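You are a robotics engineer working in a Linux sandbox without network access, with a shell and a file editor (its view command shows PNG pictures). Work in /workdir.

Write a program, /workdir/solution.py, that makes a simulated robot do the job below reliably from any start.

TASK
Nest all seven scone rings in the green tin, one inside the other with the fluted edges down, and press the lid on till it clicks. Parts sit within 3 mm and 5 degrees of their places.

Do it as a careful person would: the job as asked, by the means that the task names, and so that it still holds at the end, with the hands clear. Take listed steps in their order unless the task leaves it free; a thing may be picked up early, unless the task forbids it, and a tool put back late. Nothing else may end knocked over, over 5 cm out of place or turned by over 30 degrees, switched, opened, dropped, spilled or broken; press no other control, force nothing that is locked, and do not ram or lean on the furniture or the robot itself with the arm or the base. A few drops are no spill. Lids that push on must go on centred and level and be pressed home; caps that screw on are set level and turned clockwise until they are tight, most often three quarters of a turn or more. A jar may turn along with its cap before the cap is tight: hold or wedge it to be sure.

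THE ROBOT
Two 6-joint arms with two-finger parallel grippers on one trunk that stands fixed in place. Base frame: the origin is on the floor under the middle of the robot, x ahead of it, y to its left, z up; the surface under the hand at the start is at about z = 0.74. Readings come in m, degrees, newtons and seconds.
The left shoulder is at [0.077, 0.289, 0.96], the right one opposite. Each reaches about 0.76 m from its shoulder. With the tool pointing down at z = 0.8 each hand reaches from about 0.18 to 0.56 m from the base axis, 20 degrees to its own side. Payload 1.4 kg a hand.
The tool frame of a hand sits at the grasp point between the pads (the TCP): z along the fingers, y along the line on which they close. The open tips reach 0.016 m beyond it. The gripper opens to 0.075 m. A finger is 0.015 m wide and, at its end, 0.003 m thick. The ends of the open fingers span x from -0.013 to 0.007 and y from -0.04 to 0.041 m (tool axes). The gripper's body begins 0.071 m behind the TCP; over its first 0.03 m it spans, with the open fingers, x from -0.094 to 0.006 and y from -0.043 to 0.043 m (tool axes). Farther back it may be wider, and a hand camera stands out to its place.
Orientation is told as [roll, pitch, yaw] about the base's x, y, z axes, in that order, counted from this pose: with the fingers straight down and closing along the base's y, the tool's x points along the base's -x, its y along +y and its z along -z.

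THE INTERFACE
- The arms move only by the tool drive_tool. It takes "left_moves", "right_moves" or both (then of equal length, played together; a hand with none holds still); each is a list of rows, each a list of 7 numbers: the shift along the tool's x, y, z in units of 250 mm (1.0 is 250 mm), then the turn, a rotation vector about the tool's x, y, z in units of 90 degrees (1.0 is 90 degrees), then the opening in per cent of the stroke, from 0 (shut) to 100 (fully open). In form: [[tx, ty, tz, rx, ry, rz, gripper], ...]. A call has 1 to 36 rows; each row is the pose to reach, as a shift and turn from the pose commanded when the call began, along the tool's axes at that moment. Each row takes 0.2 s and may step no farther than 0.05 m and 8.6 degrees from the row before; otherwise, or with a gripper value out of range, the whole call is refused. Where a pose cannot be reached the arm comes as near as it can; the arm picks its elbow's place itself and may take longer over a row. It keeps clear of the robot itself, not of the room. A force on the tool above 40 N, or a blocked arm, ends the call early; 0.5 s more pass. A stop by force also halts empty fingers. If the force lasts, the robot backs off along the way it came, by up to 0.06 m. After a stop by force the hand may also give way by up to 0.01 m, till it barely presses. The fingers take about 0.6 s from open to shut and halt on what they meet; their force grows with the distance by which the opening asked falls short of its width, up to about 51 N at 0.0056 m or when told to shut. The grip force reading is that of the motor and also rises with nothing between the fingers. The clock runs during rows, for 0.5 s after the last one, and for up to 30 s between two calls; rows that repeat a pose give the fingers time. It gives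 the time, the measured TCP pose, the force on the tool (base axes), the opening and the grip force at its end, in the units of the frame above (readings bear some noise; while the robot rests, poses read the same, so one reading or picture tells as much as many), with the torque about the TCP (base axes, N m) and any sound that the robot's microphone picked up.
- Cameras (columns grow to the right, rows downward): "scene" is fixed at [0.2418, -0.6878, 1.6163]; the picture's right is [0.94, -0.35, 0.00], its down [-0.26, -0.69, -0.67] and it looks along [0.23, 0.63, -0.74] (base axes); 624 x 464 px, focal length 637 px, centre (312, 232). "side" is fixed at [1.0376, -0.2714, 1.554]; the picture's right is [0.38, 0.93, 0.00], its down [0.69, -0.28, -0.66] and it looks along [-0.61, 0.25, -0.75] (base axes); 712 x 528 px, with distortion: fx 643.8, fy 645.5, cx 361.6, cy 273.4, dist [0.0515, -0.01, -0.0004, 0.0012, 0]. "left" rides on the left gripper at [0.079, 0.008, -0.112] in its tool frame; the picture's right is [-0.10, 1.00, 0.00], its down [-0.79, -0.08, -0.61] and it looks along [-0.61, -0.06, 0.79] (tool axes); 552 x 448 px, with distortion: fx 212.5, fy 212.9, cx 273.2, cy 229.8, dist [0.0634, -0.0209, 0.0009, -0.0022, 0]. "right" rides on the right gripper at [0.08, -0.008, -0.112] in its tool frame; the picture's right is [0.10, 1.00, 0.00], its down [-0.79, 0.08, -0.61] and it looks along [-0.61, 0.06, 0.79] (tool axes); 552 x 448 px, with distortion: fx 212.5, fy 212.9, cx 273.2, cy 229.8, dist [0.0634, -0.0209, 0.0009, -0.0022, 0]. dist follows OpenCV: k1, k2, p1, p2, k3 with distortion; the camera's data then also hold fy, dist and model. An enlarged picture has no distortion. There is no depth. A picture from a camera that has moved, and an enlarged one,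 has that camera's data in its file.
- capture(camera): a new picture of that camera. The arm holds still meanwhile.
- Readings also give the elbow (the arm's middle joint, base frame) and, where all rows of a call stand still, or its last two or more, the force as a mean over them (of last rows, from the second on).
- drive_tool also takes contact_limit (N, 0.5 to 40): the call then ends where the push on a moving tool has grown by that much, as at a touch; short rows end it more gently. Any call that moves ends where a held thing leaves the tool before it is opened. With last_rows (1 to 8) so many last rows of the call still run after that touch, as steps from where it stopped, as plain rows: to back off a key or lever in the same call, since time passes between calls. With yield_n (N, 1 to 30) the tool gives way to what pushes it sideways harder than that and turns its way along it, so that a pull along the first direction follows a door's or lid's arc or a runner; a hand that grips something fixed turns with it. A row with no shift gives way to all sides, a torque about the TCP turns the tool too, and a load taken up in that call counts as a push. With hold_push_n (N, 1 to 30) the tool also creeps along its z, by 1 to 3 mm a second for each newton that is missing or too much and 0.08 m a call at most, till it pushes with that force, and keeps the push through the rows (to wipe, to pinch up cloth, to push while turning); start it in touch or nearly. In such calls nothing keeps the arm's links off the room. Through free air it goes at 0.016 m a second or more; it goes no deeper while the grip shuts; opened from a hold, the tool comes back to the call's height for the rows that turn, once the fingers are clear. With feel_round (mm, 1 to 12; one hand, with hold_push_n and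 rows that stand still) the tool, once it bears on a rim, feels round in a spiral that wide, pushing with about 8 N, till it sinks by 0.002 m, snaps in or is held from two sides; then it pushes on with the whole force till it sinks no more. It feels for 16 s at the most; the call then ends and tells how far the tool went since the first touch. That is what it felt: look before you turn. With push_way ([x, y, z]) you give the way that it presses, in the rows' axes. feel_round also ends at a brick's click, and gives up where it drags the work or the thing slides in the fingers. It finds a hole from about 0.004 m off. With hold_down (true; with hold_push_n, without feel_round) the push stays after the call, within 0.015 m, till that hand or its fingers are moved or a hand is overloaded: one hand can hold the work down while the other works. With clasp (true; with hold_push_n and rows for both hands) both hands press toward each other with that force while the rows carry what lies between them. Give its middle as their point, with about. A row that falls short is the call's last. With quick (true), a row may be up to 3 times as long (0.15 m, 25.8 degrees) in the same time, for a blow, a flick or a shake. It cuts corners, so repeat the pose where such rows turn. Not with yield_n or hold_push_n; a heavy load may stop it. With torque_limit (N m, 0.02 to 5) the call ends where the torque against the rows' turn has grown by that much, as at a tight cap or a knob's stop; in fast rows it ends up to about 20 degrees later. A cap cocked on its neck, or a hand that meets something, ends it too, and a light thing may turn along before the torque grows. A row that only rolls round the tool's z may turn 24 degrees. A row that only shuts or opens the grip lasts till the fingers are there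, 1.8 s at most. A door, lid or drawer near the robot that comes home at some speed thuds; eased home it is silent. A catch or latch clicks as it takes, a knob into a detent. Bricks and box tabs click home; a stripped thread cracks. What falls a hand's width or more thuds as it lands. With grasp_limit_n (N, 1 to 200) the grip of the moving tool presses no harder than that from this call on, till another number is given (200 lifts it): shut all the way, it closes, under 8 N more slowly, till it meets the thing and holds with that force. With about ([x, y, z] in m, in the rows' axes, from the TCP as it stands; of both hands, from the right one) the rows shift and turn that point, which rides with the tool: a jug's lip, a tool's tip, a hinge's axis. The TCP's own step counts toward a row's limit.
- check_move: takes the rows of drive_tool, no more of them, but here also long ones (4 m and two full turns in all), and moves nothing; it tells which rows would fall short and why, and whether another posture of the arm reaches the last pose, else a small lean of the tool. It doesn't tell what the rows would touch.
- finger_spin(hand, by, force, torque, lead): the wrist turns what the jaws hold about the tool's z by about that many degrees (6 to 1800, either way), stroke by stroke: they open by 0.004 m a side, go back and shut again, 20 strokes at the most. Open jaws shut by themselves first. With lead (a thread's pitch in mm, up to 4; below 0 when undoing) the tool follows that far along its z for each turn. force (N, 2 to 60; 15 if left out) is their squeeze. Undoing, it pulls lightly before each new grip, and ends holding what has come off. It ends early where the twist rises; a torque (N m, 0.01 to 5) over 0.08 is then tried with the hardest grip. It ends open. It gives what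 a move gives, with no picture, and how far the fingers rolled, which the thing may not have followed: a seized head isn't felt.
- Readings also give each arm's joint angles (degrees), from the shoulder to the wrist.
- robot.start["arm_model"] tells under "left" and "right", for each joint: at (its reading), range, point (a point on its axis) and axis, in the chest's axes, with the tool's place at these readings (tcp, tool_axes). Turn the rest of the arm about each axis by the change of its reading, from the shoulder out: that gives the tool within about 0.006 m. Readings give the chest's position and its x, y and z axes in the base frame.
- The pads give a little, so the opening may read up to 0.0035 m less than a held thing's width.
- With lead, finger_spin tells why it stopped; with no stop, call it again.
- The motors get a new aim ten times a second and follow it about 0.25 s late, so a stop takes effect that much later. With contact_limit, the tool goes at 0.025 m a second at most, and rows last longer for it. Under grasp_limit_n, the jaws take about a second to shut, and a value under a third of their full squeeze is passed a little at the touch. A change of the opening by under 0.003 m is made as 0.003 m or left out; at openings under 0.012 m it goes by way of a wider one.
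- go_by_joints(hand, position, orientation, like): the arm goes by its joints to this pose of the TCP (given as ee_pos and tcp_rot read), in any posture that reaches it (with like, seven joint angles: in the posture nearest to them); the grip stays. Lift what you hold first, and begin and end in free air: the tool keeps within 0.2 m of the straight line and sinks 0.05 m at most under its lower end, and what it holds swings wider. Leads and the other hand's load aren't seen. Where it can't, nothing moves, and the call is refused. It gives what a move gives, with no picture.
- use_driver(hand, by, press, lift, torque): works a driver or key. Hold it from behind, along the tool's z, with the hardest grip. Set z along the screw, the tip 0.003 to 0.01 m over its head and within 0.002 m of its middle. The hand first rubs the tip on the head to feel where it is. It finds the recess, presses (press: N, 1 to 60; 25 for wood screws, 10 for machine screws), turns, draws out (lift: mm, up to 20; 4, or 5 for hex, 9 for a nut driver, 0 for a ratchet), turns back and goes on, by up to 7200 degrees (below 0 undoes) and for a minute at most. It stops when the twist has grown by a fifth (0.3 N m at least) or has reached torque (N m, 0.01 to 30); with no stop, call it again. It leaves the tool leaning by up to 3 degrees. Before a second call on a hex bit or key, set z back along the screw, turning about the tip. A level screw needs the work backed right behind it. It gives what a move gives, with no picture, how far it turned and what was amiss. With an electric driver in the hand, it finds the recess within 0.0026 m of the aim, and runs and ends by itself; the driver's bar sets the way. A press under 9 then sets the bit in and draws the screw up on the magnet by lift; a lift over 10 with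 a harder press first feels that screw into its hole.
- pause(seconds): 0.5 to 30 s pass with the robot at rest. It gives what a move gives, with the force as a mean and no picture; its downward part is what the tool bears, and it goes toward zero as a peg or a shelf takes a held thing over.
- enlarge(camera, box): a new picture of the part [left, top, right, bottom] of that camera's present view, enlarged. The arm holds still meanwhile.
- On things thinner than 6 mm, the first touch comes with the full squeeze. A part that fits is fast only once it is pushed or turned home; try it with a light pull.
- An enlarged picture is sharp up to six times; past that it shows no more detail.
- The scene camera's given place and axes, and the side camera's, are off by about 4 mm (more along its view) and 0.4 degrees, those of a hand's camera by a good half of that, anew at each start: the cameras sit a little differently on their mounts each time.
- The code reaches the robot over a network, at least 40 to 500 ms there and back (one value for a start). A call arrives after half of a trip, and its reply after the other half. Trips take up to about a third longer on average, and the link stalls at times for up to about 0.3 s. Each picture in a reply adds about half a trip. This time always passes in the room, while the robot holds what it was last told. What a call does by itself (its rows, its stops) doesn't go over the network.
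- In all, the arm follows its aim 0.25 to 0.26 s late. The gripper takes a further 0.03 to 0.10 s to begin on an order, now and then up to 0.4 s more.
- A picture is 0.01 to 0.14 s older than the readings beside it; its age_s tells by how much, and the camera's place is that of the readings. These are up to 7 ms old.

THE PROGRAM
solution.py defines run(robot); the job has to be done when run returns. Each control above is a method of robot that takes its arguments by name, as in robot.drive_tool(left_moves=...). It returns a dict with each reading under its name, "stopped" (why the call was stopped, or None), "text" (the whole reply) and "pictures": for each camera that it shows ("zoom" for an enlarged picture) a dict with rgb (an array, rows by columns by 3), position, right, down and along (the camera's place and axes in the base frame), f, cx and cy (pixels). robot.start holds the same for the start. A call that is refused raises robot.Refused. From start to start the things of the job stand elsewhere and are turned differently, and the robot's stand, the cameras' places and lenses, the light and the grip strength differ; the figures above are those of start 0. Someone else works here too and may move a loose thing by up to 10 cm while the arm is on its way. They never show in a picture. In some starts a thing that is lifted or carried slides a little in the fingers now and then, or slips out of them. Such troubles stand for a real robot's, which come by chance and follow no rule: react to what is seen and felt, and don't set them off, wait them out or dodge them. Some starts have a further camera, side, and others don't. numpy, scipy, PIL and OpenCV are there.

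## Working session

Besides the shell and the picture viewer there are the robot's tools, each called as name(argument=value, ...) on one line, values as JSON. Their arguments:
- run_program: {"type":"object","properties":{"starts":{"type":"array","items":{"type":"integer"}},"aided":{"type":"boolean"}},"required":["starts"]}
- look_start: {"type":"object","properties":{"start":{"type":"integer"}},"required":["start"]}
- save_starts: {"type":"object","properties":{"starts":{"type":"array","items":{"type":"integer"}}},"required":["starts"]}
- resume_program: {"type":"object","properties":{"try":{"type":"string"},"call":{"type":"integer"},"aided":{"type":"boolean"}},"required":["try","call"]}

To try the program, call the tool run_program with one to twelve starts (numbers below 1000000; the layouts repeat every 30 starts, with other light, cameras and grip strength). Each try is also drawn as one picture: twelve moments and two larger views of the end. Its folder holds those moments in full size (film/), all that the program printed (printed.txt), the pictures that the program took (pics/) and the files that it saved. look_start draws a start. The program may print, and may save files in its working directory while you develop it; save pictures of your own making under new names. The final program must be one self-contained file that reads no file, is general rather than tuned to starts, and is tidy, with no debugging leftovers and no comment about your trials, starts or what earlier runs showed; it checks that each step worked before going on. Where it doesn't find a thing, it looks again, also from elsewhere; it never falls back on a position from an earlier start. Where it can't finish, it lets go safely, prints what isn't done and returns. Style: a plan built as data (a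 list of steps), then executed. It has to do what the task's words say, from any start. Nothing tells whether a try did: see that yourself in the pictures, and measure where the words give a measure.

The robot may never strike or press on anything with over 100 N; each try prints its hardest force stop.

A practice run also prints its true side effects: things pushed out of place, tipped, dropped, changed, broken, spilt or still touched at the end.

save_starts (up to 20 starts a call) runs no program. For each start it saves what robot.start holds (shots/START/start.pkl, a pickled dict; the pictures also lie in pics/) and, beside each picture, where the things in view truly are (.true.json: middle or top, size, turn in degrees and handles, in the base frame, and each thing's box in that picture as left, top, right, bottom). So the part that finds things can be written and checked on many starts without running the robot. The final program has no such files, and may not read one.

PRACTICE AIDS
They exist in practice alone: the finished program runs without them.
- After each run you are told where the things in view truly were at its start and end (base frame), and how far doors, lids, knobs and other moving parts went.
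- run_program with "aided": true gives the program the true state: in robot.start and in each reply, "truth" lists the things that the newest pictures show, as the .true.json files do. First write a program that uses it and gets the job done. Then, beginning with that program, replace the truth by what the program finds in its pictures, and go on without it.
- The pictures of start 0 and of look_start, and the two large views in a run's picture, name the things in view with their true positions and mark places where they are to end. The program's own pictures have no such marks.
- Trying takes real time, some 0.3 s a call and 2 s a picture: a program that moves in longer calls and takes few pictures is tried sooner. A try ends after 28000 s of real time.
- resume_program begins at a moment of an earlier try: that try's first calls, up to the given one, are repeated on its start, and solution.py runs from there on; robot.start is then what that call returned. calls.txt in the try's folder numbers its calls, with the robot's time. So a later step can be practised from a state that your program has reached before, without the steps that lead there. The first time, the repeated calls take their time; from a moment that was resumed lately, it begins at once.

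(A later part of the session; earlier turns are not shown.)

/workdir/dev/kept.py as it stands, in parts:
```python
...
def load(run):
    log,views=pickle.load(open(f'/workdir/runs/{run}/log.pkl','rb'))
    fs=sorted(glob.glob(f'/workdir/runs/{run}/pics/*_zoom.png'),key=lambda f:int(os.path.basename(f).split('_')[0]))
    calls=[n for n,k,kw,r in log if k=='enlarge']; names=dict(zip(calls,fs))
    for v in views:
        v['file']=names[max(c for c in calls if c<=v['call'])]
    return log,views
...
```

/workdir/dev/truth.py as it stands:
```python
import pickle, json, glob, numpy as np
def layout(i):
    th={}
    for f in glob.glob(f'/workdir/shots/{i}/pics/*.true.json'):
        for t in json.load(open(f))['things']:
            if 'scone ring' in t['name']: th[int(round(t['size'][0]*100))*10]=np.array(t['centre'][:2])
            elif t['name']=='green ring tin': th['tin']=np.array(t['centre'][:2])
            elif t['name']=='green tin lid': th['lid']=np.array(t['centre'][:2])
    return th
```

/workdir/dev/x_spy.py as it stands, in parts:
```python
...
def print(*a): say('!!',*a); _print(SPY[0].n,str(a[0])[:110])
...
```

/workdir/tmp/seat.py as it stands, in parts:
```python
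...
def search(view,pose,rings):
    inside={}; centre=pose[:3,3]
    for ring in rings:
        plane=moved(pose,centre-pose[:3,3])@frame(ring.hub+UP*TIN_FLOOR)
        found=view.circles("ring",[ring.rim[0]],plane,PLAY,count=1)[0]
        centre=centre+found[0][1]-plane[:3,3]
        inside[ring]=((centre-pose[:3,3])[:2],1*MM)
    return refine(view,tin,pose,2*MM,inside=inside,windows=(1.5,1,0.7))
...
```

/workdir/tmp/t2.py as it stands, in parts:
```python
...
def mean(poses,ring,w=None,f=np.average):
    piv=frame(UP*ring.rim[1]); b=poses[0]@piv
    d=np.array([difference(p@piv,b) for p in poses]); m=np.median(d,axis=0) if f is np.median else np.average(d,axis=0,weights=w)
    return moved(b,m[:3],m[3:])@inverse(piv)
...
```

```bash
cd /workdir && cat src/60_job.py src/90_run.py; cat dev/x_spy.py; ls runs | tail -5; ls dev
```

```text
# -------------------------------------------------------------------------------------------------------- the job

MOST_LEAN_AT_TIN = 24 * DEG
EASY_REACH = 0.28, 0.45
LONG_REACH = 0.5
TIP_CLEARANCE = 4.5 * MM
RING_PLAY = 4.5 * MM
CENTRED = np.array([1.3, 1.6, 2.0]) * MM
OUTER_CENTRED, IN_PLACE = 2.3 * MM, 3 * MM
PRESSES = range(0, 45, 5)


class Job(Hands):
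    """Fills the tin and shuts it. `nested` has each ring in the tin with its offset from the middle."""

    def __init__(self, robot):
        super().__init__(robot)
        self.nested = {}

    @property
    def innermost(self):
        return next(reversed(self.nested), None)

    def awkwardness(self, places):
        """For a tin at these places: the stopovers that the parts would need, and how cramped or stretched the arms are."""
        reaches = [length(places - arm.base) for arm in self.arms]
        strains = [np.abs(own - np.clip(own, *EASY_REACH)) / 0.04 + np.clip((0.4 - other) / 0.1, 0, 0.5)
                   for own, other in (reaches, reaches[::-1])]
        return sum(np.min([strain + (self.lean(arm, part, part.place) > MOST_LEAN_AT_TIN)
                           for arm, strain in zip(self.arms, strains)], axis=0) for part in self.known(self.tin))

    def place_tin(self):
        """Moves the tin if the work is much easier elsewhere."""
        self.find_lost()
        for _ in range(2):
            spots = self.free_spots(self.tin)
            if not len(spots) or self.awkwardness(self.tin.place) < self.awkwardness(spots).min() + 3:
                return
            self.shift(self.tin, self.awkwardness)
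            self.find(self.tin)

    def fetch(self, part):
        """Picks a part up with a hand that works well at the tin, after a stopover if need be."""
        self.find_lost()
        arms = sorted(self.arms, key=lambda arm: length(self.tin.place - arm.base))
        arms = arms[:1 + (length(self.tin.place - arms[1].base) < LONG_REACH)]

        def leans(places):
            return np.array([self.lean(arm, part, places, self.tin.place) for arm in arms])

        for _ in range(3):
            choice = leans(part.place).argmin()
            lean = leans(part.place)[choice]
            if lean <= min(max(MOST_LEAN_AT_TIN, leans(self.tin.place).min()), LEANS[-1]) and part.place[0] >= CRAMPED:
                return self.pick(arms[choice], part, lean)
            self.shift(part, lambda spots: leans(spots).min(0) / (4 * DEG))
        raise Trouble(f"no hand can take {part.name} to the tin")

    def spot_tin(self, view):
        return sight(view, self.tin, frame(np.r_[self.tin.place, TABLE]), 22 * MM, 12 * MM)

    def view_tin(self, view, last):
        """A sighting of the tin with the rings in it, near the last one if there was one."""
        seen = refine(view, self.tin, frame(last.point), 3 * MM, windows=(4, 2.5, 1.5, 1)) if last else self.spot_tin(view)
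        inside = {ring: (offset, 0.5 * MM) for ring, offset in self.nested.items()}
        return refine(view, self.tin, seen.pose, 2 * MM, inside=inside, windows=(2, 1.5, 1, 0.7))

    def cross_check(self, watcher, grasp, eye, own, last):
        """Corrects the hold along its own camera's line of sight by a look from the side; returns that look's sighting."""
        part, tin = grasp.part, self.tin
        view = watcher.inspect(np.vstack([tin.bounds(own.pose, 18 * MM), part.bounds(grasp.pose, 18 * MM)]))
        last = last or self.view_tin(view, None)
        view.cover_gripper(moved(grasp.arm.pose, last.point - own.point), grasp.arm.gap)
        held = refine(view, part, moved(grasp.pose, last.point - own.point), 2 * MM, 0.5 * DEG, windows=(3, 2, 1.5, 1, 0.7))
        part.hide(view, held.pose)
        side = self.view_tin(view, last)
        hubs = apply(grasp.pose, part.hub), apply(held.pose, part.hub)
        rays = unit(np.array([hubs[0] - eye, view.pose[:3, 3] - hubs[1]]))
        conflict = hubs[1] - apply(side.pose, tin.hub) - hubs[0] + apply(own.pose, tin.hub)
        shares = np.linalg.lstsq(rays.T, conflict, rcond=None)[0]
        clear = all(seen.support > 0.7 * each.enough_support for each, seen in ((part, held), (tin, side)))
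        if clear and length(conflict - shares @ rays) < 1.5 * MM and abs(shares[0]) < 4 * MM:
            grasp.hold = inverse(grasp.arm.pose) @ moved(grasp.pose, shares[0] * rays[0])
        return side if clear else None

    def watch(self, grasp):
        """Where the tin's foot is, each time from new pictures, which also show how the part hangs in the fingers."""
        arm, tin, own, side = grasp.arm, self.tin, None, None
        watcher = self.other(arm)
        posted = self.post(watcher, tin.place)
        while True:
            around = tin.bounds(own.pose, 6 * MM) if own else tin.bounds(frame(np.r_[tin.place, TABLE]), 20 * MM)
            view = arm.inspect(np.vstack([around, grasp.part.bounds(grasp.pose, 4 * MM)]))
            grasp.track(view)
            own = self.view_tin(view, own)
            if own.support < tin.enough_support:
                self.lost.add(tin)
                raise Trouble("the tin is no longer where it was")
            tin.place = own.point[:2]
            if posted:
                side = self.cross_check(watcher, grasp, view.pose[:3, 3], own, side)
            yield own.point

    def hover(self, opening):
        """Brings the nearer hand over the tin, and returns its arm."""
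        arm = self.nearest_arm(self.tin.place)
        self.use(arm)
        self.travel(arm, arm.stance(np.r_[self.tin.place, TRAVEL_TIPS], self.lean(arm, self.tin, self.tin.place)), opening)
        return arm

    def seated(self, arm, ring):
        """Looks into the tin. If the ring stands on its floor, notes it and all around it as nested and returns the sighting."""
        view = arm.inspect(self.tin.bounds(frame(np.r_[self.tin.place, TABLE]), 15 * MM))
        pose, inside, offset = self.spot_tin(view).pose, {}, np.zeros(2)
        for each in self.rings[:self.rings.index(ring) + 1]:
            plane = moved(pose, np.r_[offset, TIN_FLOOR]) @ frame(each.hub)
            _, centre = view.circles("ring", [each.rim[0]], plane, RING_PLAY)[0][0]
            offset = offset + centre[:2] - plane[:2, 3]
            inside[each] = offset, 1 * MM
        seen = refine(view, self.tin, pose, 2 * MM, inside=inside, windows=(1.5, 1, 0.7))
        if seen.support < self.tin.enough_support or seen.inside[ring][1] < 0.35:
            return None
        self.standing = [part for part in self.standing if part is not ring]
        self.nested = {each: offset for each, (offset, _) in seen.inside.items()}
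        return seen

    def nest(self, ring):
        if ring in self.lost and self.seated(self.hover(STROKE), ring):
            return
        grasp = self.fetch(ring)
        self.carry(grasp, self.tin.place)
        outer = self.innermost
        mouth = TIN_FLOOR + outer.height if outer else self.tin.height

        def goal(foot):
            """In line with the opening until the ring has entered it, then with the tin's middle."""
            middle = 0.7 * self.nested.get(outer, np.zeros(2)) * (grasp.pose[2, 3] > foot[2] + mouth - 2 * MM)
            return grasp.tool(foot + np.r_[middle, mouth + TIP_CLEARANCE - grasp.grip_height])

        entry = (grasp.grip_height - TIP_CLEARANCE) / MM
        stages = [(entry + 11, 3), (entry + 4, 1), (entry - 6, 2), (6, 1.5), (0, 0.8)]
        close_in(grasp.arm, map(goal, self.watch(grasp)), stages, grasp.middle)
        self.let_go(grasp, 6 * MM)
        if not self.seated(grasp.arm, ring):
            raise Trouble(f"{ring.name} is not seated in the tin")

    def nudge(self, ring):
        """Dips the shut fingers into the innermost ring and pushes till this ring is in the middle, looking after each step."""
        def foot():
            seen = self.seated(arm, inner)
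            if not seen:
                raise Trouble(f"{inner.name} does not show clearly in the tin")
            return seen.point + np.r_[self.nested[inner], TIN_FLOOR]

        arm, inner, way = self.hover(0), self.innermost, np.r_[-unit(self.nested[ring]), 0]
        lean, depth = self.lean(arm, inner, self.tin.place), min(0.4 * inner.radius, HOOK_DEPTH)
        start = way * max(inner.radius - depth / 2 - 13 * MM, 0) + UP * (inner.height - depth)
        goals = (arm.stance(foot() + start, lean) @ frame(-TIP_MIDDLE) for _ in itertools.count())
        goal = close_in(arm, goals, [(depth / MM + 20, 5), (depth / MM + 8, 1.2), (0, 2)], TIP_MIDDLE)
        for _ in range(10 + round((ring.radius - inner.radius) / (2 * MM))):
            to_go = -self.nested[ring] @ way[:2]
            if to_go < 0.8 * MM:
                break
            ahead = (apply(arm.pose, TIP_MIDDLE) - apply(goal, TIP_MIDDLE)) @ way
            arm.steer(moved(goal, way * (ahead + to_go)), TIP_MIDDLE)
            foot()
        arm.lift(depth + 22 * MM)
        foot()

    def centre(self):
        """Nudges the rings that stand off the middle, from the outside in."""
        for near_enough, ring in itertools.product(CENTRED, self.nested):
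            if length(self.nested[ring]) > (near_enough if ring is self.innermost else OUTER_CENTRED):
                self.nudge(ring)
        for ring, offset in self.nested.items():
            if length(offset) > IN_PLACE:
                raise Trouble(f"{ring.name} stays {length(offset) / MM:.1f} mm off the middle")

    def shut(self):
        grasp = self.fetch(self.lid)
        arm = grasp.arm
        self.carry(grasp, self.tin.place, CARRY + 25 * MM)
        goals = (grasp.tool(foot + UP * self.tin.height) for foot in self.watch(grasp))
        goal = close_in(arm, goals, [(25, 4), (11, 2), (4, 0.7)], grasp.middle)
        home = moved(goal, UP * (LID_SHUT - self.tin.height))
        for push in PRESSES:
            arm.steer(home, grasp.middle, push)
            if "snap" in str(arm.reply.get("heard")):
                break
        else:
            raise Trouble("the lid did not click")
        arm.steer(home, grasp.middle)
        self.let_go(grasp, 16 * MM)
        shut = home @ grasp.hold
        seen = sight(arm.inspect(self.lid.bounds(shut)), self.lid, shut, 8 * MM, tilt=3 * DEG)
        if seen.support < 0.8 * self.lid.enough_support or length(seen.point - shut[:3, 3]) > 9 * MM:
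            raise Trouble("the lid has not stayed on the tin")

    def back_off(self):
        """After trouble: stands what may still be in the hand on a free spot, away from where it was taken."""
        def too_near(spots):
            return 100 * (length(spots - grasp.part.place) < 2 * grasp.part.radius + 0.04)

        grasp, self.held = self.held, None
        if grasp and grasp.closed_on_it():
            self.use(grasp.arm)
            self.put_down(grasp, self.best_spot(grasp.arm, grasp.part, max(grasp.lean, MOST_LEAN_AT_TIN), too_near))
            self.lost.add(grasp.part)
        elif grasp:
            self.lost.update(self.standing)
            self.let_go(grasp, 10 * MM)
# ------------------------------------------------------------------------------------------------------- the plan

@dataclass
class Step:
    """One step of the plan. The job goes on after a failed step only if that is not vital."""
    name: str
    action: callable
    arguments: tuple = ()
    attempts: int = 6
    vital: bool = True


def make_plan(job):
    plan = [Step("look over the table", job.look_over, attempts=2),
            Step("make sure of each part's place", job.find_all, attempts=2),
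            Step("stand the tin within easy reach", job.place_tin, vital=False)]
    for ring in job.rings:
        plan += [Step(f"nest {ring.name}", job.nest, (ring,)),
                 Step(f"centre {ring.name}", job.centre, attempts=2, vital=False)]
    return plan + [Step("press the lid on", job.shut), Step("take the hands clear", job.park_both)]


def succeeds(job, step):
    try:
        step.action(*step.arguments)
        return True
    except (Trouble, job.robot.Refused) as trouble:
        print(f"Could not {step.name}: {trouble}.")
        return False


def carry_out(job, step):
    for _ in range(step.attempts):
        if succeeds(job, step):
            return True
        succeeds(job, Step("back off", job.back_off))
    return False


def run(robot):
    job = Job(robot)
    plan, undone = make_plan(job), []
    for index, step in enumerate(plan):
        if not carry_out(job, step):
            undone += plan[index:] if step.vital else [step]
            if step.vital:
                carry_out(job, plan[-1])
                break
    print("Not done: " + "; ".join(step.name for step in undone) + "." if undone
          else "All seven rings are nested in the tin and the lid has clicked on.")


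# ---- dev wrapper
import pickle,sys,time,traceback
np.set_printoptions(precision=1,suppress=True,linewidth=200)
def things(truth):
    th={}
    for t in truth or []:
        if 'scone ring' in t['name']: th[int(round(max(t['size'][:2])*100))*10]=t
        elif t['name']=='green ring tin': th['tin']=t
        elif t['name']=='green tin lid': th['lid']=t
    return th
class Spy:
    def __init__(s,robot): s._r=robot; s.start=robot.start; s.Refused=robot.Refused; s.n=0; s.pics=0; s.truth=things(robot.start.get('truth')); s.log=[]; s.lines=[]; s.views=[]; s.steers=[]
    def __getattr__(s,k):
        f=getattr(s._r,k)
        def g(**kw):
            r=f(**kw); s.n+=1; s.pics+=len(r.get('pictures',{}))
            if r.get('pictures'): s.truth.update(things(r.get('truth')))
            for p in r.get('pictures',{}).values(): p['n']=s.pics
            s.log.append((s.n,k,kw,{**{a:b for a,b in r.items() if a not in('pictures',)},'pictures':{c:{a:b for a,b in p.items() if a!='rgb'} for c,p in r.get('pictures',{}).items()}}))
            return r
        return g
SPY=[None]
def say(*a): SPY[0].lines.append('%3d '%SPY[0].n+' '.join(str(x) for x in a))
key=lambda p: p.kind if p.kind!='ring' else round(p.radius*2000)
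def true(p):
    t=SPY[0].truth.get(key(p)); return np.array(t['centre']) if t else np.full(3,np.nan)
def wrap(cls,name,after):
    f=getattr(cls,name)
    def g(*a,**k):
        r=f(*a,**k); after(r,*a,**k); return r
    setattr(cls,name,g)
def keep(view,**kw): SPY[0].views.append(dict(call=SPY[0].n,pic=view.picture.get('n'),meta={k:v for k,v in view.picture.items() if k!='rgb'},pose=view.pose,tool=view.tool,truth=dict(SPY[0].truth),**kw))
_sight=sight
def sight(view,part,guess,*a,**k):
    s=_sight(view,part,guess,*a,**k); who=sys._getframe(1).f_code.co_name
    say('  sight',who,key(part),'sup %.2f'%s.support,'d',(s.point-guess[:3,3])*1000,'z %.1f'%((s.point[2]-TABLE)*1000),'tilt',s.pose[:2,2]/DEG,'vs true',(s.point-true(part))[:2]*1000)
    keep(view,tag=who,k=key(part),guess=guess,found=s.pose,args=a); return s
def _seated(ok,job,arm,ring):
    say('seated' if 'nest' in (sys._getframe(2).f_code.co_name,sys._getframe(3).f_code.co_name) else '  nudged',key(ring),bool(ok),' '.join('%d:%s/%s'%(key(r),f*1000,(true(r)-true(job.tin))[:2]*1000) for r,f in job.nested.items()))
wrap(Job,'seated',_seated)
_view_tin=Job.view_tin
def view_tin(job,view,last):
    s=_view_tin(job,view,last); who=sys._getframe(1).f_code.co_name; job.last_tin=s
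    keep(view,tag='tin',who=who,k='tin',found=s.pose,sup=s.support,inside={key(r):v for r,v in s.inside.items()})
    g=job.held
    if g and who=='watch':
        Z=g.arm.upright(s.point)[:3,:3]; h=g.pose; c=apply(h,UP*g.part.height/2)-apply(s.pose,UP*.02); t=true(g.part)-true(job.tin)
        say('  tin sup %.2f z %.1f'%(s.support,(s.point[2]-TABLE)*1000),'mid',(apply(h,UP*g.part.height/2)-s.point-UP*g.part.height/2)@Z*1000,'err',(c-t)@Z*1000,'tilt',h[:3,2]@Z[:,:2]/DEG,SPY[0].truth.get(key(g.part),{}).get('tilt'),'F',g.arm.force)
        SPY[0].views[-1].update(hold=g.hold,held=key(g.part),Z=Z,err=(c-t)@Z*1000,mid=c@Z*1000)
    return s
Job.view_tin=view_tin
_cross=Job.cross_check
def cross_check(job,watcher,g,eye,own,last):
    before=g.pose; r=_cross(job,watcher,g,eye,own,last); Z=g.arm.upright(own.point)[:3,:3]
    c=apply(g.pose,UP*g.part.height/2)-apply(own.pose,UP*.02); t=true(g.part)-true(job.tin)
    say('    cross',watcher.name,'tin %.2f'%job.last_tin.support,'held %.2f'%SPY[0].refined,'by',(g.pose-before)[:3,3]@Z*1000,'err',(c-t)@Z*1000)
    SPY[0].views[-1].update(held=key(g.part),hold=g.hold,Z=Z,err=(c-t)@Z*1000,mid=c@Z*1000,by=(g.pose-before)[:3,3]@Z*1000,own=own.pose,body=before,hand=g.arm.pose,handgap=g.arm.gap,eye=eye,side_held=SPY[0].refined_pose)
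    return r
Job.cross_check=cross_check
_refine=refine
def refine(view,part,*a,**k):
    s=_refine(view,part,*a,**k)
    if sys._getframe(1).f_code.co_name=='seated':
        keep(view,tag='tin',who='seated',k='tin',found=s.pose,sup=s.support,inside={key(r):v for r,v in s.inside.items()})
        say('  tin sup %.2f'%s.support,' '.join('%d(%.2f)'%(key(r),u) for r,(f,u) in s.inside.items()))
    if part.kind!='tin' or sys._getframe(1).f_code.co_name=='track': SPY[0].refined=s.support; SPY[0].refined_pose=s.pose
    return s
_track=Grasp.track
def track(g,view):
    h=g.hold
    try: _track(g,view)
    finally:
        d=difference(g.hold@frame(g.part.hub),h@frame(g.part.hub)); m=difference(g.hold@frame(g.part.hub),g.meant@frame(g.part.hub))
        if g.unseen or length(d[:3])>.002 or length(d[3:])>2*DEG or sys.exc_info()[0]: say('  TRACK',key(g.part),'sup %.2f'%SPY[0].refined,'unseen',g.unseen,'change',d[:3]*1000,d[3:]/DEG,'drift',m[:3]*1000,m[3:]/DEG,'gap %.1f'%(g.arm.gap*1000))
        keep(view,tag='track',k=key(g.part),found=view.tool@g.hold,guess=view.tool@h)
Grasp.track=track
_steer=Arm.steer
def steer(arm,goal,point=FINGERTIP,push=0.0):
    q=arm.joints; want=apply(goal,point)-apply(arm.pose,point); _steer(arm,goal,point,push); Z=arm.upright(goal[:3,3])[:3,:3]
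    e=np.linalg.solve(arm.chain(arm.joints)[1],difference(arm.aim,arm.reading)); miss=(apply(arm.pose,point)-apply(goal,point))@Z*1000
    SPY[0].steers.append(dict(call=SPY[0].n,arm=arm.name,q=arm.joints,dq=arm.joints-q,e=e,want=want@Z*1000,miss=miss,push=push,held=JOB[0].held and key(JOB[0].held.part),r=length(goal[:2,3]-arm.base),who=sys._getframe(1).f_code.co_name))
    if push: say('  press',push,'miss',miss,difference(arm.pose,goal)[3:]@Z/DEG,'F',arm.force@Z,arm.reply.get('heard'))
Arm.steer=steer
JOB=[None]
wrap(Job,'nudge',lambda r,job,ring: say('NUDGED',key(ring),job.nested[ring]*1000,(true(ring)-true(job.tin))[:2]*1000))
wrap(Job,'__init__',lambda r,job,robot: JOB.__setitem__(0,job))
wrap(Hands,'pull',lambda r,b,arm,part: say('pulled',key(part),part.place*1000))
wrap(Bench,'post',lambda r,b,arm,place: say('post',arm.name,r,arm.pose[:3,3]*1000,'tin',place*1000))
wrap(Arm,'learn',lambda r,arm,*a: say('  learn',arm.name,arm.offsets/DEG))
wrap(Bench,'calibrate',lambda r,b,arm: say('calibrated',arm.name,(arm.mount@inverse(arm.given_mount))[:3,3]*1000))
wrap(Hands,'pick',lambda g,b,arm,part,lean,deep=False: say('picked',key(part),arm.name,'lean %.0f gap %.1f grip_height %.1f'%(lean/DEG,arm.gap*1000,g.grip_height*1000),'tilt',(arm.pose@g.hold)[:2,2]/DEG))
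wrap(Hands,'put_down',lambda r,b,g,place: say('put down',key(g.part),place*1000))
wrap(Arm,'inspect',lambda v,arm,points=None: keep(v,tag='inspect',who=sys._getframe(2).f_code.co_name,gap=arm.gap))
_run=run; _print=print
def print(*a): say('!!',*a); _print(SPY[0].n,str(a[0])[:110])
def run(robot):
    SPY[0]=robot=Spy(robot)
    try: _run(robot)
    except Exception as e: say('CRASH',traceback.format_exc()); _print('CRASH',repr(e)[:100])
    finally:
        pickle.dump((robot.log,robot.views),open('log.pkl','wb')); pickle.dump(robot.steers,open('steers.pkl','wb')); open('trace.txt','w').write('\n'.join(robot.lines)+'\n')
034_start166
034_start167
034_start168
034_start169
034_start170
a1.py
a2.py
a3.py
a4.py
a5.py
a6.py
base.py
c1.py
c2.py
c3.py
c4.py
c5.py
c6.py
c7.py
c8.py
c9.py
crop.py
drift.py
e1.py
e2.py
e3.py
e4.py
e5.py
e6.py
e7.py
e8.py
e9.py
end.py
errs.py
fine.py
g1.py
g2.py
g3.py
h1.py
h2.py
joints.py
kept.py
land.py
lib.py
moves.py
old_arm.py
old_calibration.py
old_survey.py
picks.py
plot.py
show.py
slack.py
slack2.py
slips.py
truth.py
vis0.py
x_check.py
x_common.py
x_fric.py
x_fric2.py
x_off.py
x_spy.py
x_steer.py
```

```bash
cd /workdir; grep -l "go_by_joints" runs/*/calls.txt 2>/dev/null | head
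```

```text
dev/base.py:20:        s.read(s.robot.go_by_joints(hand=s.hand,position=[float(v) for v in p],orientation=[float(v) for v in rpy(R)]))
dev/x_fric.py:32:            arm.take(robot.go_by_joints(hand=name,position=r[name+'_ee_pos'],orientation=r[name+'_tcp_rot']))
runs/004_start15/calls.txt
runs/005_start11/calls.txt
runs/005_start15/calls.txt
runs/021_start60/calls.txt
runs/021_start73/calls.txt
runs/021_start74/calls.txt
```

```bash
cd /workdir && grep -n "!!\|press\|post" runs/034_start163/trace.txt | tail -50; cat dev/x_off.py; cat dev/lib.py | head -60
```

```text
44: 89 post left True [258.4 -16.8 930.4] tin [ 372.  -198.5]
82:152 post left True [257.1 -18.  930.8] tin [ 369.5 -198.2]
142:215 post left True [257.5 -15.9 933. ] tin [ 369.3 -197.6]
182:280 post left True [257.9 -15.  931.3] tin [ 369.6 -197.2]
248:343 post left True [257.2 -18.8 932.4] tin [ 368.6 -198.1]
280:384 post left True [256.8 -17.6 930.2] tin [ 368.7 -198.7]
354:471 post left True [258.4 -17.7 930.2] tin [ 368.5 -198.4]
431:565 post left True [256.2 -16.4 935.4] tin [ 368.5 -198. ]
447:581   press 5 miss [ 2.2 -0.3  5.5] [ 0.  -0.3  0.3] F [-2.3  0.9 10.9] None
448:582   press 10 miss [1.7 0.3 4.4] [ 0.1 -0.3  0.4] F [-3.4 -0.3 15.7] None
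449:583   press 15 miss [1.3 0.3 3.9] [ 0.1 -0.2  0.4] F [-1.   0.3 20.7] None
450:584   press 20 miss [0.1 0.8 2.5] [0.2 0.1 0.5] F [-2.8  0.1 23.6] None
451:585   press 25 miss [-4.5  0.5 -2. ] [0.3 1.1 0.4] F [-2.6  0.3 27.1] None
452:586   press 30 miss [-5.4  0.7 -2.3] [0.4 1.4 0.5] F [-3.3  0.  29.9] None
453:587   press 35 miss [-6.   2.  -3.3] [0.5 1.7 0.7] F [-3.4  1.2 34.5] None
454:588 !! Could not press the lid on: the right arm stopped short (stopped in row 4 (right hand): the force on the tool passed its limit at 40 N (the readings are from after the stop); the commanded pose is now the measured one).
473:632 !! Could not press the lid on: the right hand does not settle where it should.
484:652 !! Could not press the lid on: the right hand does not settle where it should.
495:672 !! Could not press the lid on: the right hand does not settle where it should.
513:706 !! Could not press the lid on: the right hand does not settle where it should.
531:740 !! Could not press the lid on: the right hand does not settle where it should.
532:742 !! Not done: press the lid on; take the hands clear.
# dev: shoves the rings off centre on purpose, once or twice a run
RNG=np.random.default_rng(); BIAS={}; SHOVE={70:80,30:int(RNG.choice([40,50,60]))}
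_seated2=Job.seated
def seated(job,arm,ring):
    r=_seated2(job,arm,ring)
    if r:
        for k,b in BIAS.items(): job.nested[k]=job.nested[k]+b
    return r
Job.seated=seated
_centre=Job.centre
def centre(job):
    k=SHOVE.pop(key(job.innermost),None)
    if k:
        ring=[r for r in job.rings if key(r)==k][0]; BIAS[ring]=toward(RNG.uniform(0,6.3))*3.6*MM; job.nested[ring]=job.nested[ring]+BIAS[ring]
        try: job.nudge(ring)
        finally: job.nested[ring]=job.nested[ring]-BIAS.pop(ring)
        say('SHOVED',k,' '.join('%d:%s'%(key(r),f*1000) for r,f in job.nested.items()))
    _centre(job)
    if k: say('RECENTRED',k,' '.join('%d:%s'%(key(r),(true(r)-true(job.tin))[:2]*1000) for r,f in job.nested.items()))
Job.centre=centre
import glob,sys,pickle,json,os
for f in sorted(glob.glob('/workdir/src/[1-8]*.py')): exec(compile(open(f).read(),f,'exec'))
np.set_printoptions(precision=1,suppress=True,linewidth=200)
sys.path.insert(0,'/workdir/dev')
from truth import layout
class Stub:
    class Refused(Exception): pass
    def __init__(s,i): s.start=pickle.load(open(f'/workdir/shots/{i}/start.pkl','rb'))
def others(i):
    th={}
    for f in glob.glob(f'/workdir/shots/{i}/pics/*.true.json'):
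        for t in json.load(open(f))['things']:
            if 'scone ring' not in t['name'] and 'green' not in t['name']: th[t['name']]=t
    return th
```

```bash
cd /workdir && sed -n 20,45p dev/x_fric.py; cat > tmp/gbj.py <<'E'
import pickle,numpy as np,glob
np.set_printoptions(precision=4,suppress=True,linewidth=200)
for d in ('021_start60','021_start73'):
    import os
    print(os.listdir('runs/'+d))
    print([l for l in open('runs/'+d+'/calls.txt') if 'go_by' in l][:4])
log,views=pickle.load(open('runs/034_start163/log.pkl','rb'))
for n,k,kw,r in log:
    if 586<=n<=592:
        print(n,k,{a:np.array(b)[-1] for a,b in kw.items() if 'moves' in a},r.get('right_ee_pos'),r.get('right_tcp_rot'),r.get('right_ft_force'),r.get('stopped'))
        if n==588: print(r['text'])
E
python tmp/gbj.py
```

```text
            J=arm.chain(q)[1]
            out.append(dict(arm=name,dist=dist,tag=tag,rows=rows,hold=hold,da=dq,q=q/DEG,read=arm.joints/DEG,e=np.linalg.solve(J,difference(arm.aim,arm.reading))/DEG,
                dq=np.linalg.solve(J,difference(arm.reading,before))/DEG,miss=difference(arm.aim,arm.reading),J=J,force=arm.force))
        for j in range(4):
            for s in (1,.3,.3,.15,.15,.15,.15,0,-.3,-.3,-.3,-.3,-.15,-.15,-.15,-.15,0,-1,.6):
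                step(np.eye(6)[j]*s,2,'single%d'%j)
        q0=q.copy()
        for i in range(90):
            rows=(2,4,8)[i%3]
            step(np.clip((q0-q)/DEG*.6+rng.normal(size=6)*[.6,.8,1.2,1.2,.6,.6],-2.2,2.2),rows,'random')
        r=arm.reply
        try:
            arm.take(robot.go_by_joints(hand=name,position=r[name+'_ee_pos'],orientation=r[name+'_tcp_rot']))
            roll,pitch,yaw=np.array(r[name+'_tcp_rot'])*DEG
            arm.aim=p=frame(r[name+'_ee_pos'],tool_axes(yaw,pitch,roll)); q=arm.solve(p); fix=inverse(arm.chain(q)[0])@p; q0=q.copy()
            for i in range(30): step(np.clip((q0-q)/DEG*.6+rng.normal(size=6)*[.6,.8,1.2,1.2,.6,.6],-2.2,2.2),4,'synced')
        except robot.Refused as e: print(e)
        try: arm.go(arm.polar(.2,-30*DEG*(name=='right'),.96))
        except Trouble: pass
        pickle.dump(out,open('fric.pkl','wb'))
['film', 'calls.txt', 'solution.py', 'fric.pkl', 'printed.txt', 'pics', 'film.png']
['169 222.5 s go_by_joints\n', '368 487.7 s go_by_joints\n', '567 752.5 s go_by_joints\n']
['film', 'calls.txt', 'solution.py', 'fric.pkl', 'printed.txt', 'pics', 'film.png']
['169 264.9 s go_by_joints\n', '368 580.4 s go_by_joints\n', '567 896.1 s go_by_joints\n']
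586 drive_tool {'right_moves': array([ 0.0544,  0.0032,  0.0092, -0.0014,  0.0294, -0.0006,  0.    ])} [0.3671, -0.1916, 0.8046] [0.5, -21.3, 20.6] [-3.1, -1.0, 29.9] None
587 drive_tool {'right_moves': array([ 0.061 ,  0.0014,  0.0158, -0.0008,  0.0356, -0.0001,  0.    ])} [0.3662, -0.1906, 0.8036] [0.6, -21.0, 20.8] [-3.6, 0.1, 34.5] None
588 drive_tool {'right_moves': array([ 0.0531, -0.    ,  0.0164, -0.0002,  0.0336,  0.0005,  0.    ])} [0.3804, -0.1874, 0.8147] [0.5, -24.5, 20.7] [0.0, -1.2, 4.3] stopped in row 4 (right hand): the force on the tool passed its limit at 40 N (the readings are from after the stop); the commanded pose is now the measured one
clock: 746.9
left_ee_pos: [0.2544, -0.0216, 0.9437]
left_tcp_rot: [-0.8, -32.0, -56.4]
left_ft_force: [1.3, -2.2, 0.4]
left_wrist_torque: [0.01, 0.0, 0.03]
left_finger_gap: 0.0
left_grip_force: 39.6
left_joint angles: [58.8, 4.1, 0.0, 111.6, 32.3, 90.5, 2.0]
left_elbow: [0.0799, 0.267, 1.2229]
right_ee_pos: [0.3804, -0.1874, 0.8147]
right_tcp_rot: [0.5, -24.5, 20.7]
right_ft_force: [0.0, -1.2, 4.3]
right_wrist_torque: [-0.01, -0.04, -0.03]
right_finger_gap: 0.0224
right_grip_force: 50.5
right_joint angles: [19.0, 14.9, 0.0, 129.2, 11.4, 88.8, -1.6]
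right_elbow: [0.1431, -0.2708, 1.2151]
right joints allow a turn about the tool's z of: [120.0, -120.0]
chest position: [0.0001, 0.0, 0.96]
chest axes: [[1.0, 0.0, 0.0], [0.0, 1.0, 0.0], [0.0, 0.0, 1.0]]
stops so far: 1, the hardest at 40 N
stopped in row 4 (right hand): the force on the tool passed its limit at 40 N (the readings are from after the stop); the commanded pose is now the measured one
589 drive_tool {'left_moves': array([ 0.8595,  0.723 , -0.6332, -0.2065,  0.2904, -0.6214,  0.    ])} [0.3802, -0.1874, 0.8145] [0.4, -24.4, 20.8] [-1.1, -0.2, 5.2] None
590 drive_tool {'right_moves': array([-0.05  ,  0.0011, -0.0899, -0.0004, -0.0035, -0.0001,  0.    ])} [0.3695, -0.1913, 0.8248] [0.6, -20.9, 20.7] [-1.7, -0.5, -1.6] None
591 drive_tool {'right_moves': array([-0.3961,  0.678 ,  0.1383, -0.0889,  0.0244, -0.2131,  0.    ])} [0.4057, 0.0027, 0.8336] [1.6, -19.6, 41.2] [-1.8, -1.1, -0.1] None
592 drive_tool {'right_moves': array([ 0.0953, -0.0023,  0.2167,  0.0034,  0.0035,  0.0047,  0.    ])} [0.4061, 0.0065, 0.7866] [1.6, -20.2, 40.7] [-0.8, -0.7, 3.7] None
```

```bash
cd /workdir && sed -n 167,171p runs/021_start60/calls.txt; cat > tmp/gbj.py <<'E'
import pickle,numpy as np,glob
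np.set_printoptions(precision=2,suppress=True,linewidth=200)
for d in ('021_start60','021_start73','021_start74'):
    out=pickle.load(open('runs/'+d+'/fric.pkl','rb'))
    for key in sorted({(o['arm'],o['dist']) for o in out}):
        for tag in ('random','synced'):
            s=[o for o in out if (o['arm'],o['dist'])==key and o['tag']==tag]
            if s: print(d,key,tag,len(s),'first',np.mean([o['miss'] for o in s[:8]],0)*np.r_[[1000]*3,[57.3]*3],'mean',np.mean([o['miss'] for o in s],0)*np.r_[[1000]*3,[57.3]*3])
E
python tmp/gbj.py
```

```text
167 219.5 s drive_tool
168 221.7 s drive_tool
169 222.5 s go_by_joints
170 223.9 s drive_tool
171 225.3 s drive_tool
021_start60 ('left', 0.48) random 90 first [ 0.44  0.77  1.17 -0.14 -0.22  0.03] mean [ 0.37 -0.15  1.1  -0.08 -0.13  0.03]
021_start60 ('left', 0.48) synced 30 first [ 0.15  0.36  0.07 -0.08 -0.01 -0.06] mean [ 0.36  0.14  1.04 -0.04 -0.17  0.03]
021_start60 ('right', 0.4) random 90 first [ 0.31  0.26  0.08  0.09 -0.16  0.03] mean [ 0.67  0.19  0.07  0.07 -0.15 -0.01]
021_start60 ('right', 0.4) synced 30 first [-0.18 -0.19  0.56 -0.03 -0.03  0.04] mean [ 0.24  0.29  0.68  0.05 -0.04  0.02]
021_start60 ('right', 0.545) random 90 first [ 0.94 -0.66  1.59  0.08 -0.21 -0.05] mean [ 0.48  0.26  0.82  0.06 -0.13  0.05]
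021_start60 ('right', 0.545) synced 30 first [ 0.51  0.44  0.64  0.03 -0.08  0.13] mean [ 0.52  0.02  0.34  0.01 -0.09 -0.05]
021_start73 ('left', 0.48) random 90 first [-0.2   0.49  0.52 -0.05 -0.08  0.1 ] mean [ 0.17 -0.08  1.19 -0.04 -0.1   0.05]
021_start73 ('left', 0.48) synced 30 first [ 0.34 -0.69  1.01 -0.12 -0.05 -0.05] mean [ 0.16  0.04  1.12 -0.04 -0.08  0.05]
021_start73 ('right', 0.4) random 90 first [-0.14  0.44  0.54  0.07 -0.14  0.1 ] mean [ 0.31  0.14  0.64  0.05 -0.11 -0.03]
021_start73 ('right', 0.4) synced 30 first [ 0.5   0.1   0.54  0.07 -0.17  0.04] mean [ 0.7   0.52  0.75  0.13 -0.14  0.03]
021_start73 ('right', 0.545) random 90 first [ 0.56 -0.33  1.96  0.04 -0.15 -0.02] mean [ 0.37  0.23  0.33  0.04 -0.05  0.06]
021_start73 ('right', 0.545) synced 30 first [ 0.24  0.29  0.99  0.1  -0.12  0.14] mean [ 0.35 -0.1   1.09  0.05 -0.15  0.01]
021_start74 ('left', 0.48) random 90 first [ 0.51  0.05  1.22 -0.08 -0.27  0.02] mean [ 0.12 -0.31  0.58 -0.01 -0.11 -0.02]
021_start74 ('left', 0.48) synced 30 first [ 0.1  -0.55  0.4  -0.09 -0.11  0.02] mean [ 0.13 -0.06  0.9  -0.05 -0.13  0.03]
021_start74 ('right', 0.4) random 90 first [ 0.52  0.37  1.4   0.13 -0.15  0.01] mean [ 0.38  0.23  1.08  0.09 -0.12  0.  ]
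021_start74 ('right', 0.4) synced 30 first [ 0.08  0.16  0.25 -0.07 -0.08  0.05] mean [ 0.31  0.41  0.74  0.11 -0.08  0.03]
021_start74 ('right', 0.545) random 90 first [ 1.11 -0.04  1.76  0.14 -0.36  0.05] mean [ 0.46  0.42  0.91  0.16 -0.13  0.07]
021_start74 ('right', 0.545) synced 30 first [ 0.12  0.26  0.68  0.03 -0.11  0.02] mean [ 0.28 -0.15  1.12  0.07 -0.13 -0.04]
```

```bash
cd /workdir && cat tmp/cross.py; cat dev/land.py; grep -h "press.*snap" runs/0{28,29,31,33,34}*/trace.txt | awk '{print $3}' | sort -n | uniq -c
```

```text
import glob,re,numpy as np
np.set_printoptions(precision=2,suppress=True,linewidth=200)
R=[]
for f in sorted(glob.glob('runs/03[134]*/trace.txt')+glob.glob('runs/02[89]*/trace.txt')):
    k=None
    for l in open(f):
        m=re.search(r'picked (\w+)',l)
        if m: k=m.group(1)
        m=re.search(r'cross \w+ tin (\S+) held (\S+) by \[(.*)\] err \[(.*)\]',l)
        if m: R.append((f[5:-10],k,float(m.group(1)),float(m.group(2)),np.array(m.group(3).split(),float),np.array(m.group(4).split(),float)))
t=np.array([r[2] for r in R]); print(len(R),np.histogram(t,[0,.1,.2,.25,.3,.35,.4,.5,1])[0])
import collections; print(collections.Counter((r[0],r[1]) for r in R if r[2]<.33 and '163' not in r[0]))
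for k in ('lid','90','70','60','50','40','30'):
    for lo,hi in((0,.2),(.2,.3),(.3,.4),(.4,1)):
        s=[r for r in R if r[1]==k and lo<=r[3]<hi and r[2]>.33]; u=[r for r in s if r[4].any()]
        if s: print(k,lo,len(s),len(u),'rms before %.2f after %.2f'%(np.sqrt(np.mean([(r[5]-r[4])[0]**2 for r in u])),np.sqrt(np.mean([r[5][0]**2 for r in u]))) if u else '','all %.2f'%np.sqrt(np.mean([r[5][0]**2 for r in s])))
import sys; sys.path.insert(0,'dev')
from lib import *
rows=[]
for run in sorted(sum([glob.glob(f'runs/{a}*') for a in sys.argv[1].split(',')],[])):
    log,views=pickle.load(open(f'{run}/log.pkl','rb')); last=None
    for v in views:
        if v['tag']=='tin' and 'mid' in v: last=v
        elif v['tag']=='tin' and v['who']=='seated' and last and v['call']-last['call']<6 and last['held'] in v['inside']:
            k=last['held']; off,sup=v['inside'][k]; Z=last['Z']; t=(np.array(v['truth'][k]['centre'])-v['truth']['tin']['centre'])@Z*1000
            rows.append((k,*last['mid'],*(np.r_[off,0]@Z*1000)[:2],*t[:2],*last['err'][:2],sup)); 
            if len(sys.argv)>2 or length(t[:2])>2.1: print(run[5:],v['call'],k,'mid',last['mid'],'err',last['err'],'landed',(np.r_[off,0]@Z*1000)[:2],'true',t[:2],'sup %.2f'%sup)
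            last=None
R=np.array(rows); np.set_printoptions(precision=2)
for nm,s in(('wall',R[:,0]>60),('60,50',(R[:,0]<=60)&(R[:,0]>40)),('40,30',R[:,0]<=40)):
    r=R[s]; print(nm,len(r),'landed',r[:,4:6].mean(0),r[:,4:6].std(0),'shift',(r[:,4:6]-r[:,1:3]).mean(0),(r[:,4:6]-r[:,1:3]).std(0),'err',r[:,8:10].mean(0),r[:,8:10].std(0),'seat est-true',(r[:,4:6]-r[:,6:8]).mean(0),(r[:,4:6]-r[:,6:8]).std(0))
      5 15
     30 20
     15 25
```

```bash
cd /workdir && cat > tmp/own.py <<'E'
import glob,re,numpy as np
np.set_printoptions(precision=2,suppress=True,linewidth=200)
R={}
for f in sorted(glob.glob('runs/03[1345]*/trace.txt')):
    k=None; cur=None
    for l in open(f):
        m=re.search(r'picked (\w+) (\w+) lean (\d+)',l)
        if m: k=m.group(1); cur=[]; R.setdefault(k,[]).append((f[5:-10],int(m.group(3)),cur))
        m=re.search(r'tin sup \S+ z \S+ mid \[(.*?)\] err \[(.*?)\]',l)
        if m: cur.append([np.array(m.group(1).split(),float),np.array(m.group(2).split(),float),None])
        m=re.search(r'cross \w+ tin (\S+) held (\S+) by \[(.*)\] err \[(.*)\]',l)
        if m and cur: cur[-1][2]=np.array(m.group(4).split(),float)
for k in ('lid','90','80','70','60','50','40','30'):
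    e=[];f=[]
    for run,lean,cur in R[k]:
        pre=[c for c in cur if c[0][2]>(37 if k!='lid' else 0)]
        if pre: c=pre[-1]; e.append(np.r_[c[1],c[2] if c[2] is not None else c[1],c[0]])
    e=np.array(e); print(k,len(e),'own',e[:,:3].mean(0),e[:,:3].std(0),'after',e[:,3:6].mean(0),e[:,3:6].std(0),'mid',e[:,6:].mean(0),e[:,6:].std(0))
    if k=='30': print(np.sort(e[:,3]))
E
python tmp/own.py; grep -n -B14 "in the .* way" runs/034_start167/trace.txt | cut -c1-200
```

```text
lid 28 own [-0.26 -0.03 -0.26] [0.8  0.43 0.69] after [-0.33 -0.   -0.21] [0.73 0.44 0.66] mid [ 0.22  0.06 44.17] [0.47 0.43 0.85]
90 31 own [ 0.22  0.31 -0.1 ] [0.63 0.59 0.57] after [ 0.23  0.28 -0.1 ] [0.57 0.6  0.52] mid [ 0.13  0.33 43.51] [1.2  0.54 1.19]
80 30 own [ 0.01  0.18 -0.16] [0.78 0.58 0.44] after [ 0.18  0.19 -0.33] [0.85 0.6  0.58] mid [-0.05 -0.1  40.6 ] [0.66 0.64 0.85]
70 29 own [-0.03 -0.04 -0.03] [0.62 0.58 0.52] after [ 0.12  0.01 -0.08] [0.56 0.55 0.53] mid [-0.   -0.27 40.34] [0.67 0.43 1.22]
60 28 own [ 0.03 -0.09 -0.41] [0.88 0.74 0.61] after [ 0.04 -0.09 -0.41] [0.86 0.74 0.62] mid [-0.23 -0.05 40.7 ] [0.48 0.56 1.15]
50 28 own [ 0.09  0.19 -0.31] [0.78 0.64 0.66] after [ 0.07  0.19 -0.3 ] [0.77 0.65 0.62] mid [-0.18  0.11 39.86] [0.67 0.65 1.14]
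40 28 own [-0.15 -0.01 -0.28] [0.98 0.55 0.48] after [-0.16 -0.   -0.3 ] [0.95 0.56 0.6 ] mid [-0.24 -0.06 40.36] [0.6  0.55 0.84]
30 31 own [ 0.55  0.23 -0.54] [0.97 0.49 0.47] after [ 0.55  0.23 -0.51] [0.97 0.49 0.48] mid [-0.15  0.06 39.94] [0.66 0.51 1.04]
[-1.2 -0.9 -0.7 -0.5 -0.5 -0.5 -0.4 -0.4 -0.4 -0.3  0.1  0.2  0.4  0.4  0.4  0.4  0.5  0.6  0.8  0.9  1.   1.2  1.3  1.4  1.5  1.5  1.6  2.   2.   2.2  2.4]
484-594   sight spot_tin tin sup 0.54 d [-1.5 -3.3  3.2] z 3.2 tilt [0.3 0.9] vs true [ 3.2 -4.5]
485-594     cross left tin 0.54 held 0.00 by [0. 0. 0.] err [ 2.3  0.8 -3.1]
486-596   tin sup 0.43 z 5.5 mid [-0.6 -1.  44.7] err [ 1.9  0.  -2.3] tilt [-0.1 -0.1] 0 F [-2.5 -0.5  0.4]
487-597   sight spot_tin tin sup 0.53 d [-1.6 -3.7  3.3] z 3.3 tilt [0.3 0.7] vs true [ 3.1 -4.2]
488-597     cross left tin 0.54 held 0.00 by [0. 0. 0.] err [ 1.9  0.  -2.3]
489-599   tin sup 0.43 z 5.4 mid [ 0.4 -0.6 41.9] err [ 2.   0.8 -1.1] tilt [-0.2  0. ] 0 F [-1.7 -0.3  0.2]
490-600   sight spot_tin tin sup 0.53 d [-1.5 -3.8  3.3] z 3.3 tilt [0.3 0.8] vs true [ 3.2 -4.3]
491-600     cross left tin 0.54 held 0.00 by [0. 0. 0.] err [ 2.   0.8 -1.1]
492-602   tin sup 0.44 z 5.2 mid [-1.6 -0.5 34.5] err [ 0.9  0.5 -1.5] tilt [ 0.3 -0.1] 1 F [2.1 0.4 3.5]
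493-603   sight spot_tin tin sup 0.52 d [-1.5 -4.1  3.3] z 3.3 tilt [0.3 0.7] vs true [ 3.2 -4.2]
494-603     cross left tin 0.54 held 0.00 by [0. 0. 0.] err [ 0.9  0.5 -1.5]
495-605   tin sup 0.44 z 4.9 mid [-1.7 -0.8 34.9] err [ 0.8  0.2 -1.1] tilt [-0.4 -0.1] 0 F [2.6 0.7 4. ]
496-606   sight spot_tin tin sup 0.52 d [-1.3 -3.8  3.4] z 3.4 tilt [0.3 0.7] vs true [ 3.2 -4.1]
497-606     cross left tin 0.54 held 0.00 by [0. 0. 0.] err [ 0.8  0.2 -1.1]
498:606 !! Could not nest the 30 mm ring: something is in the right hand's way.
```

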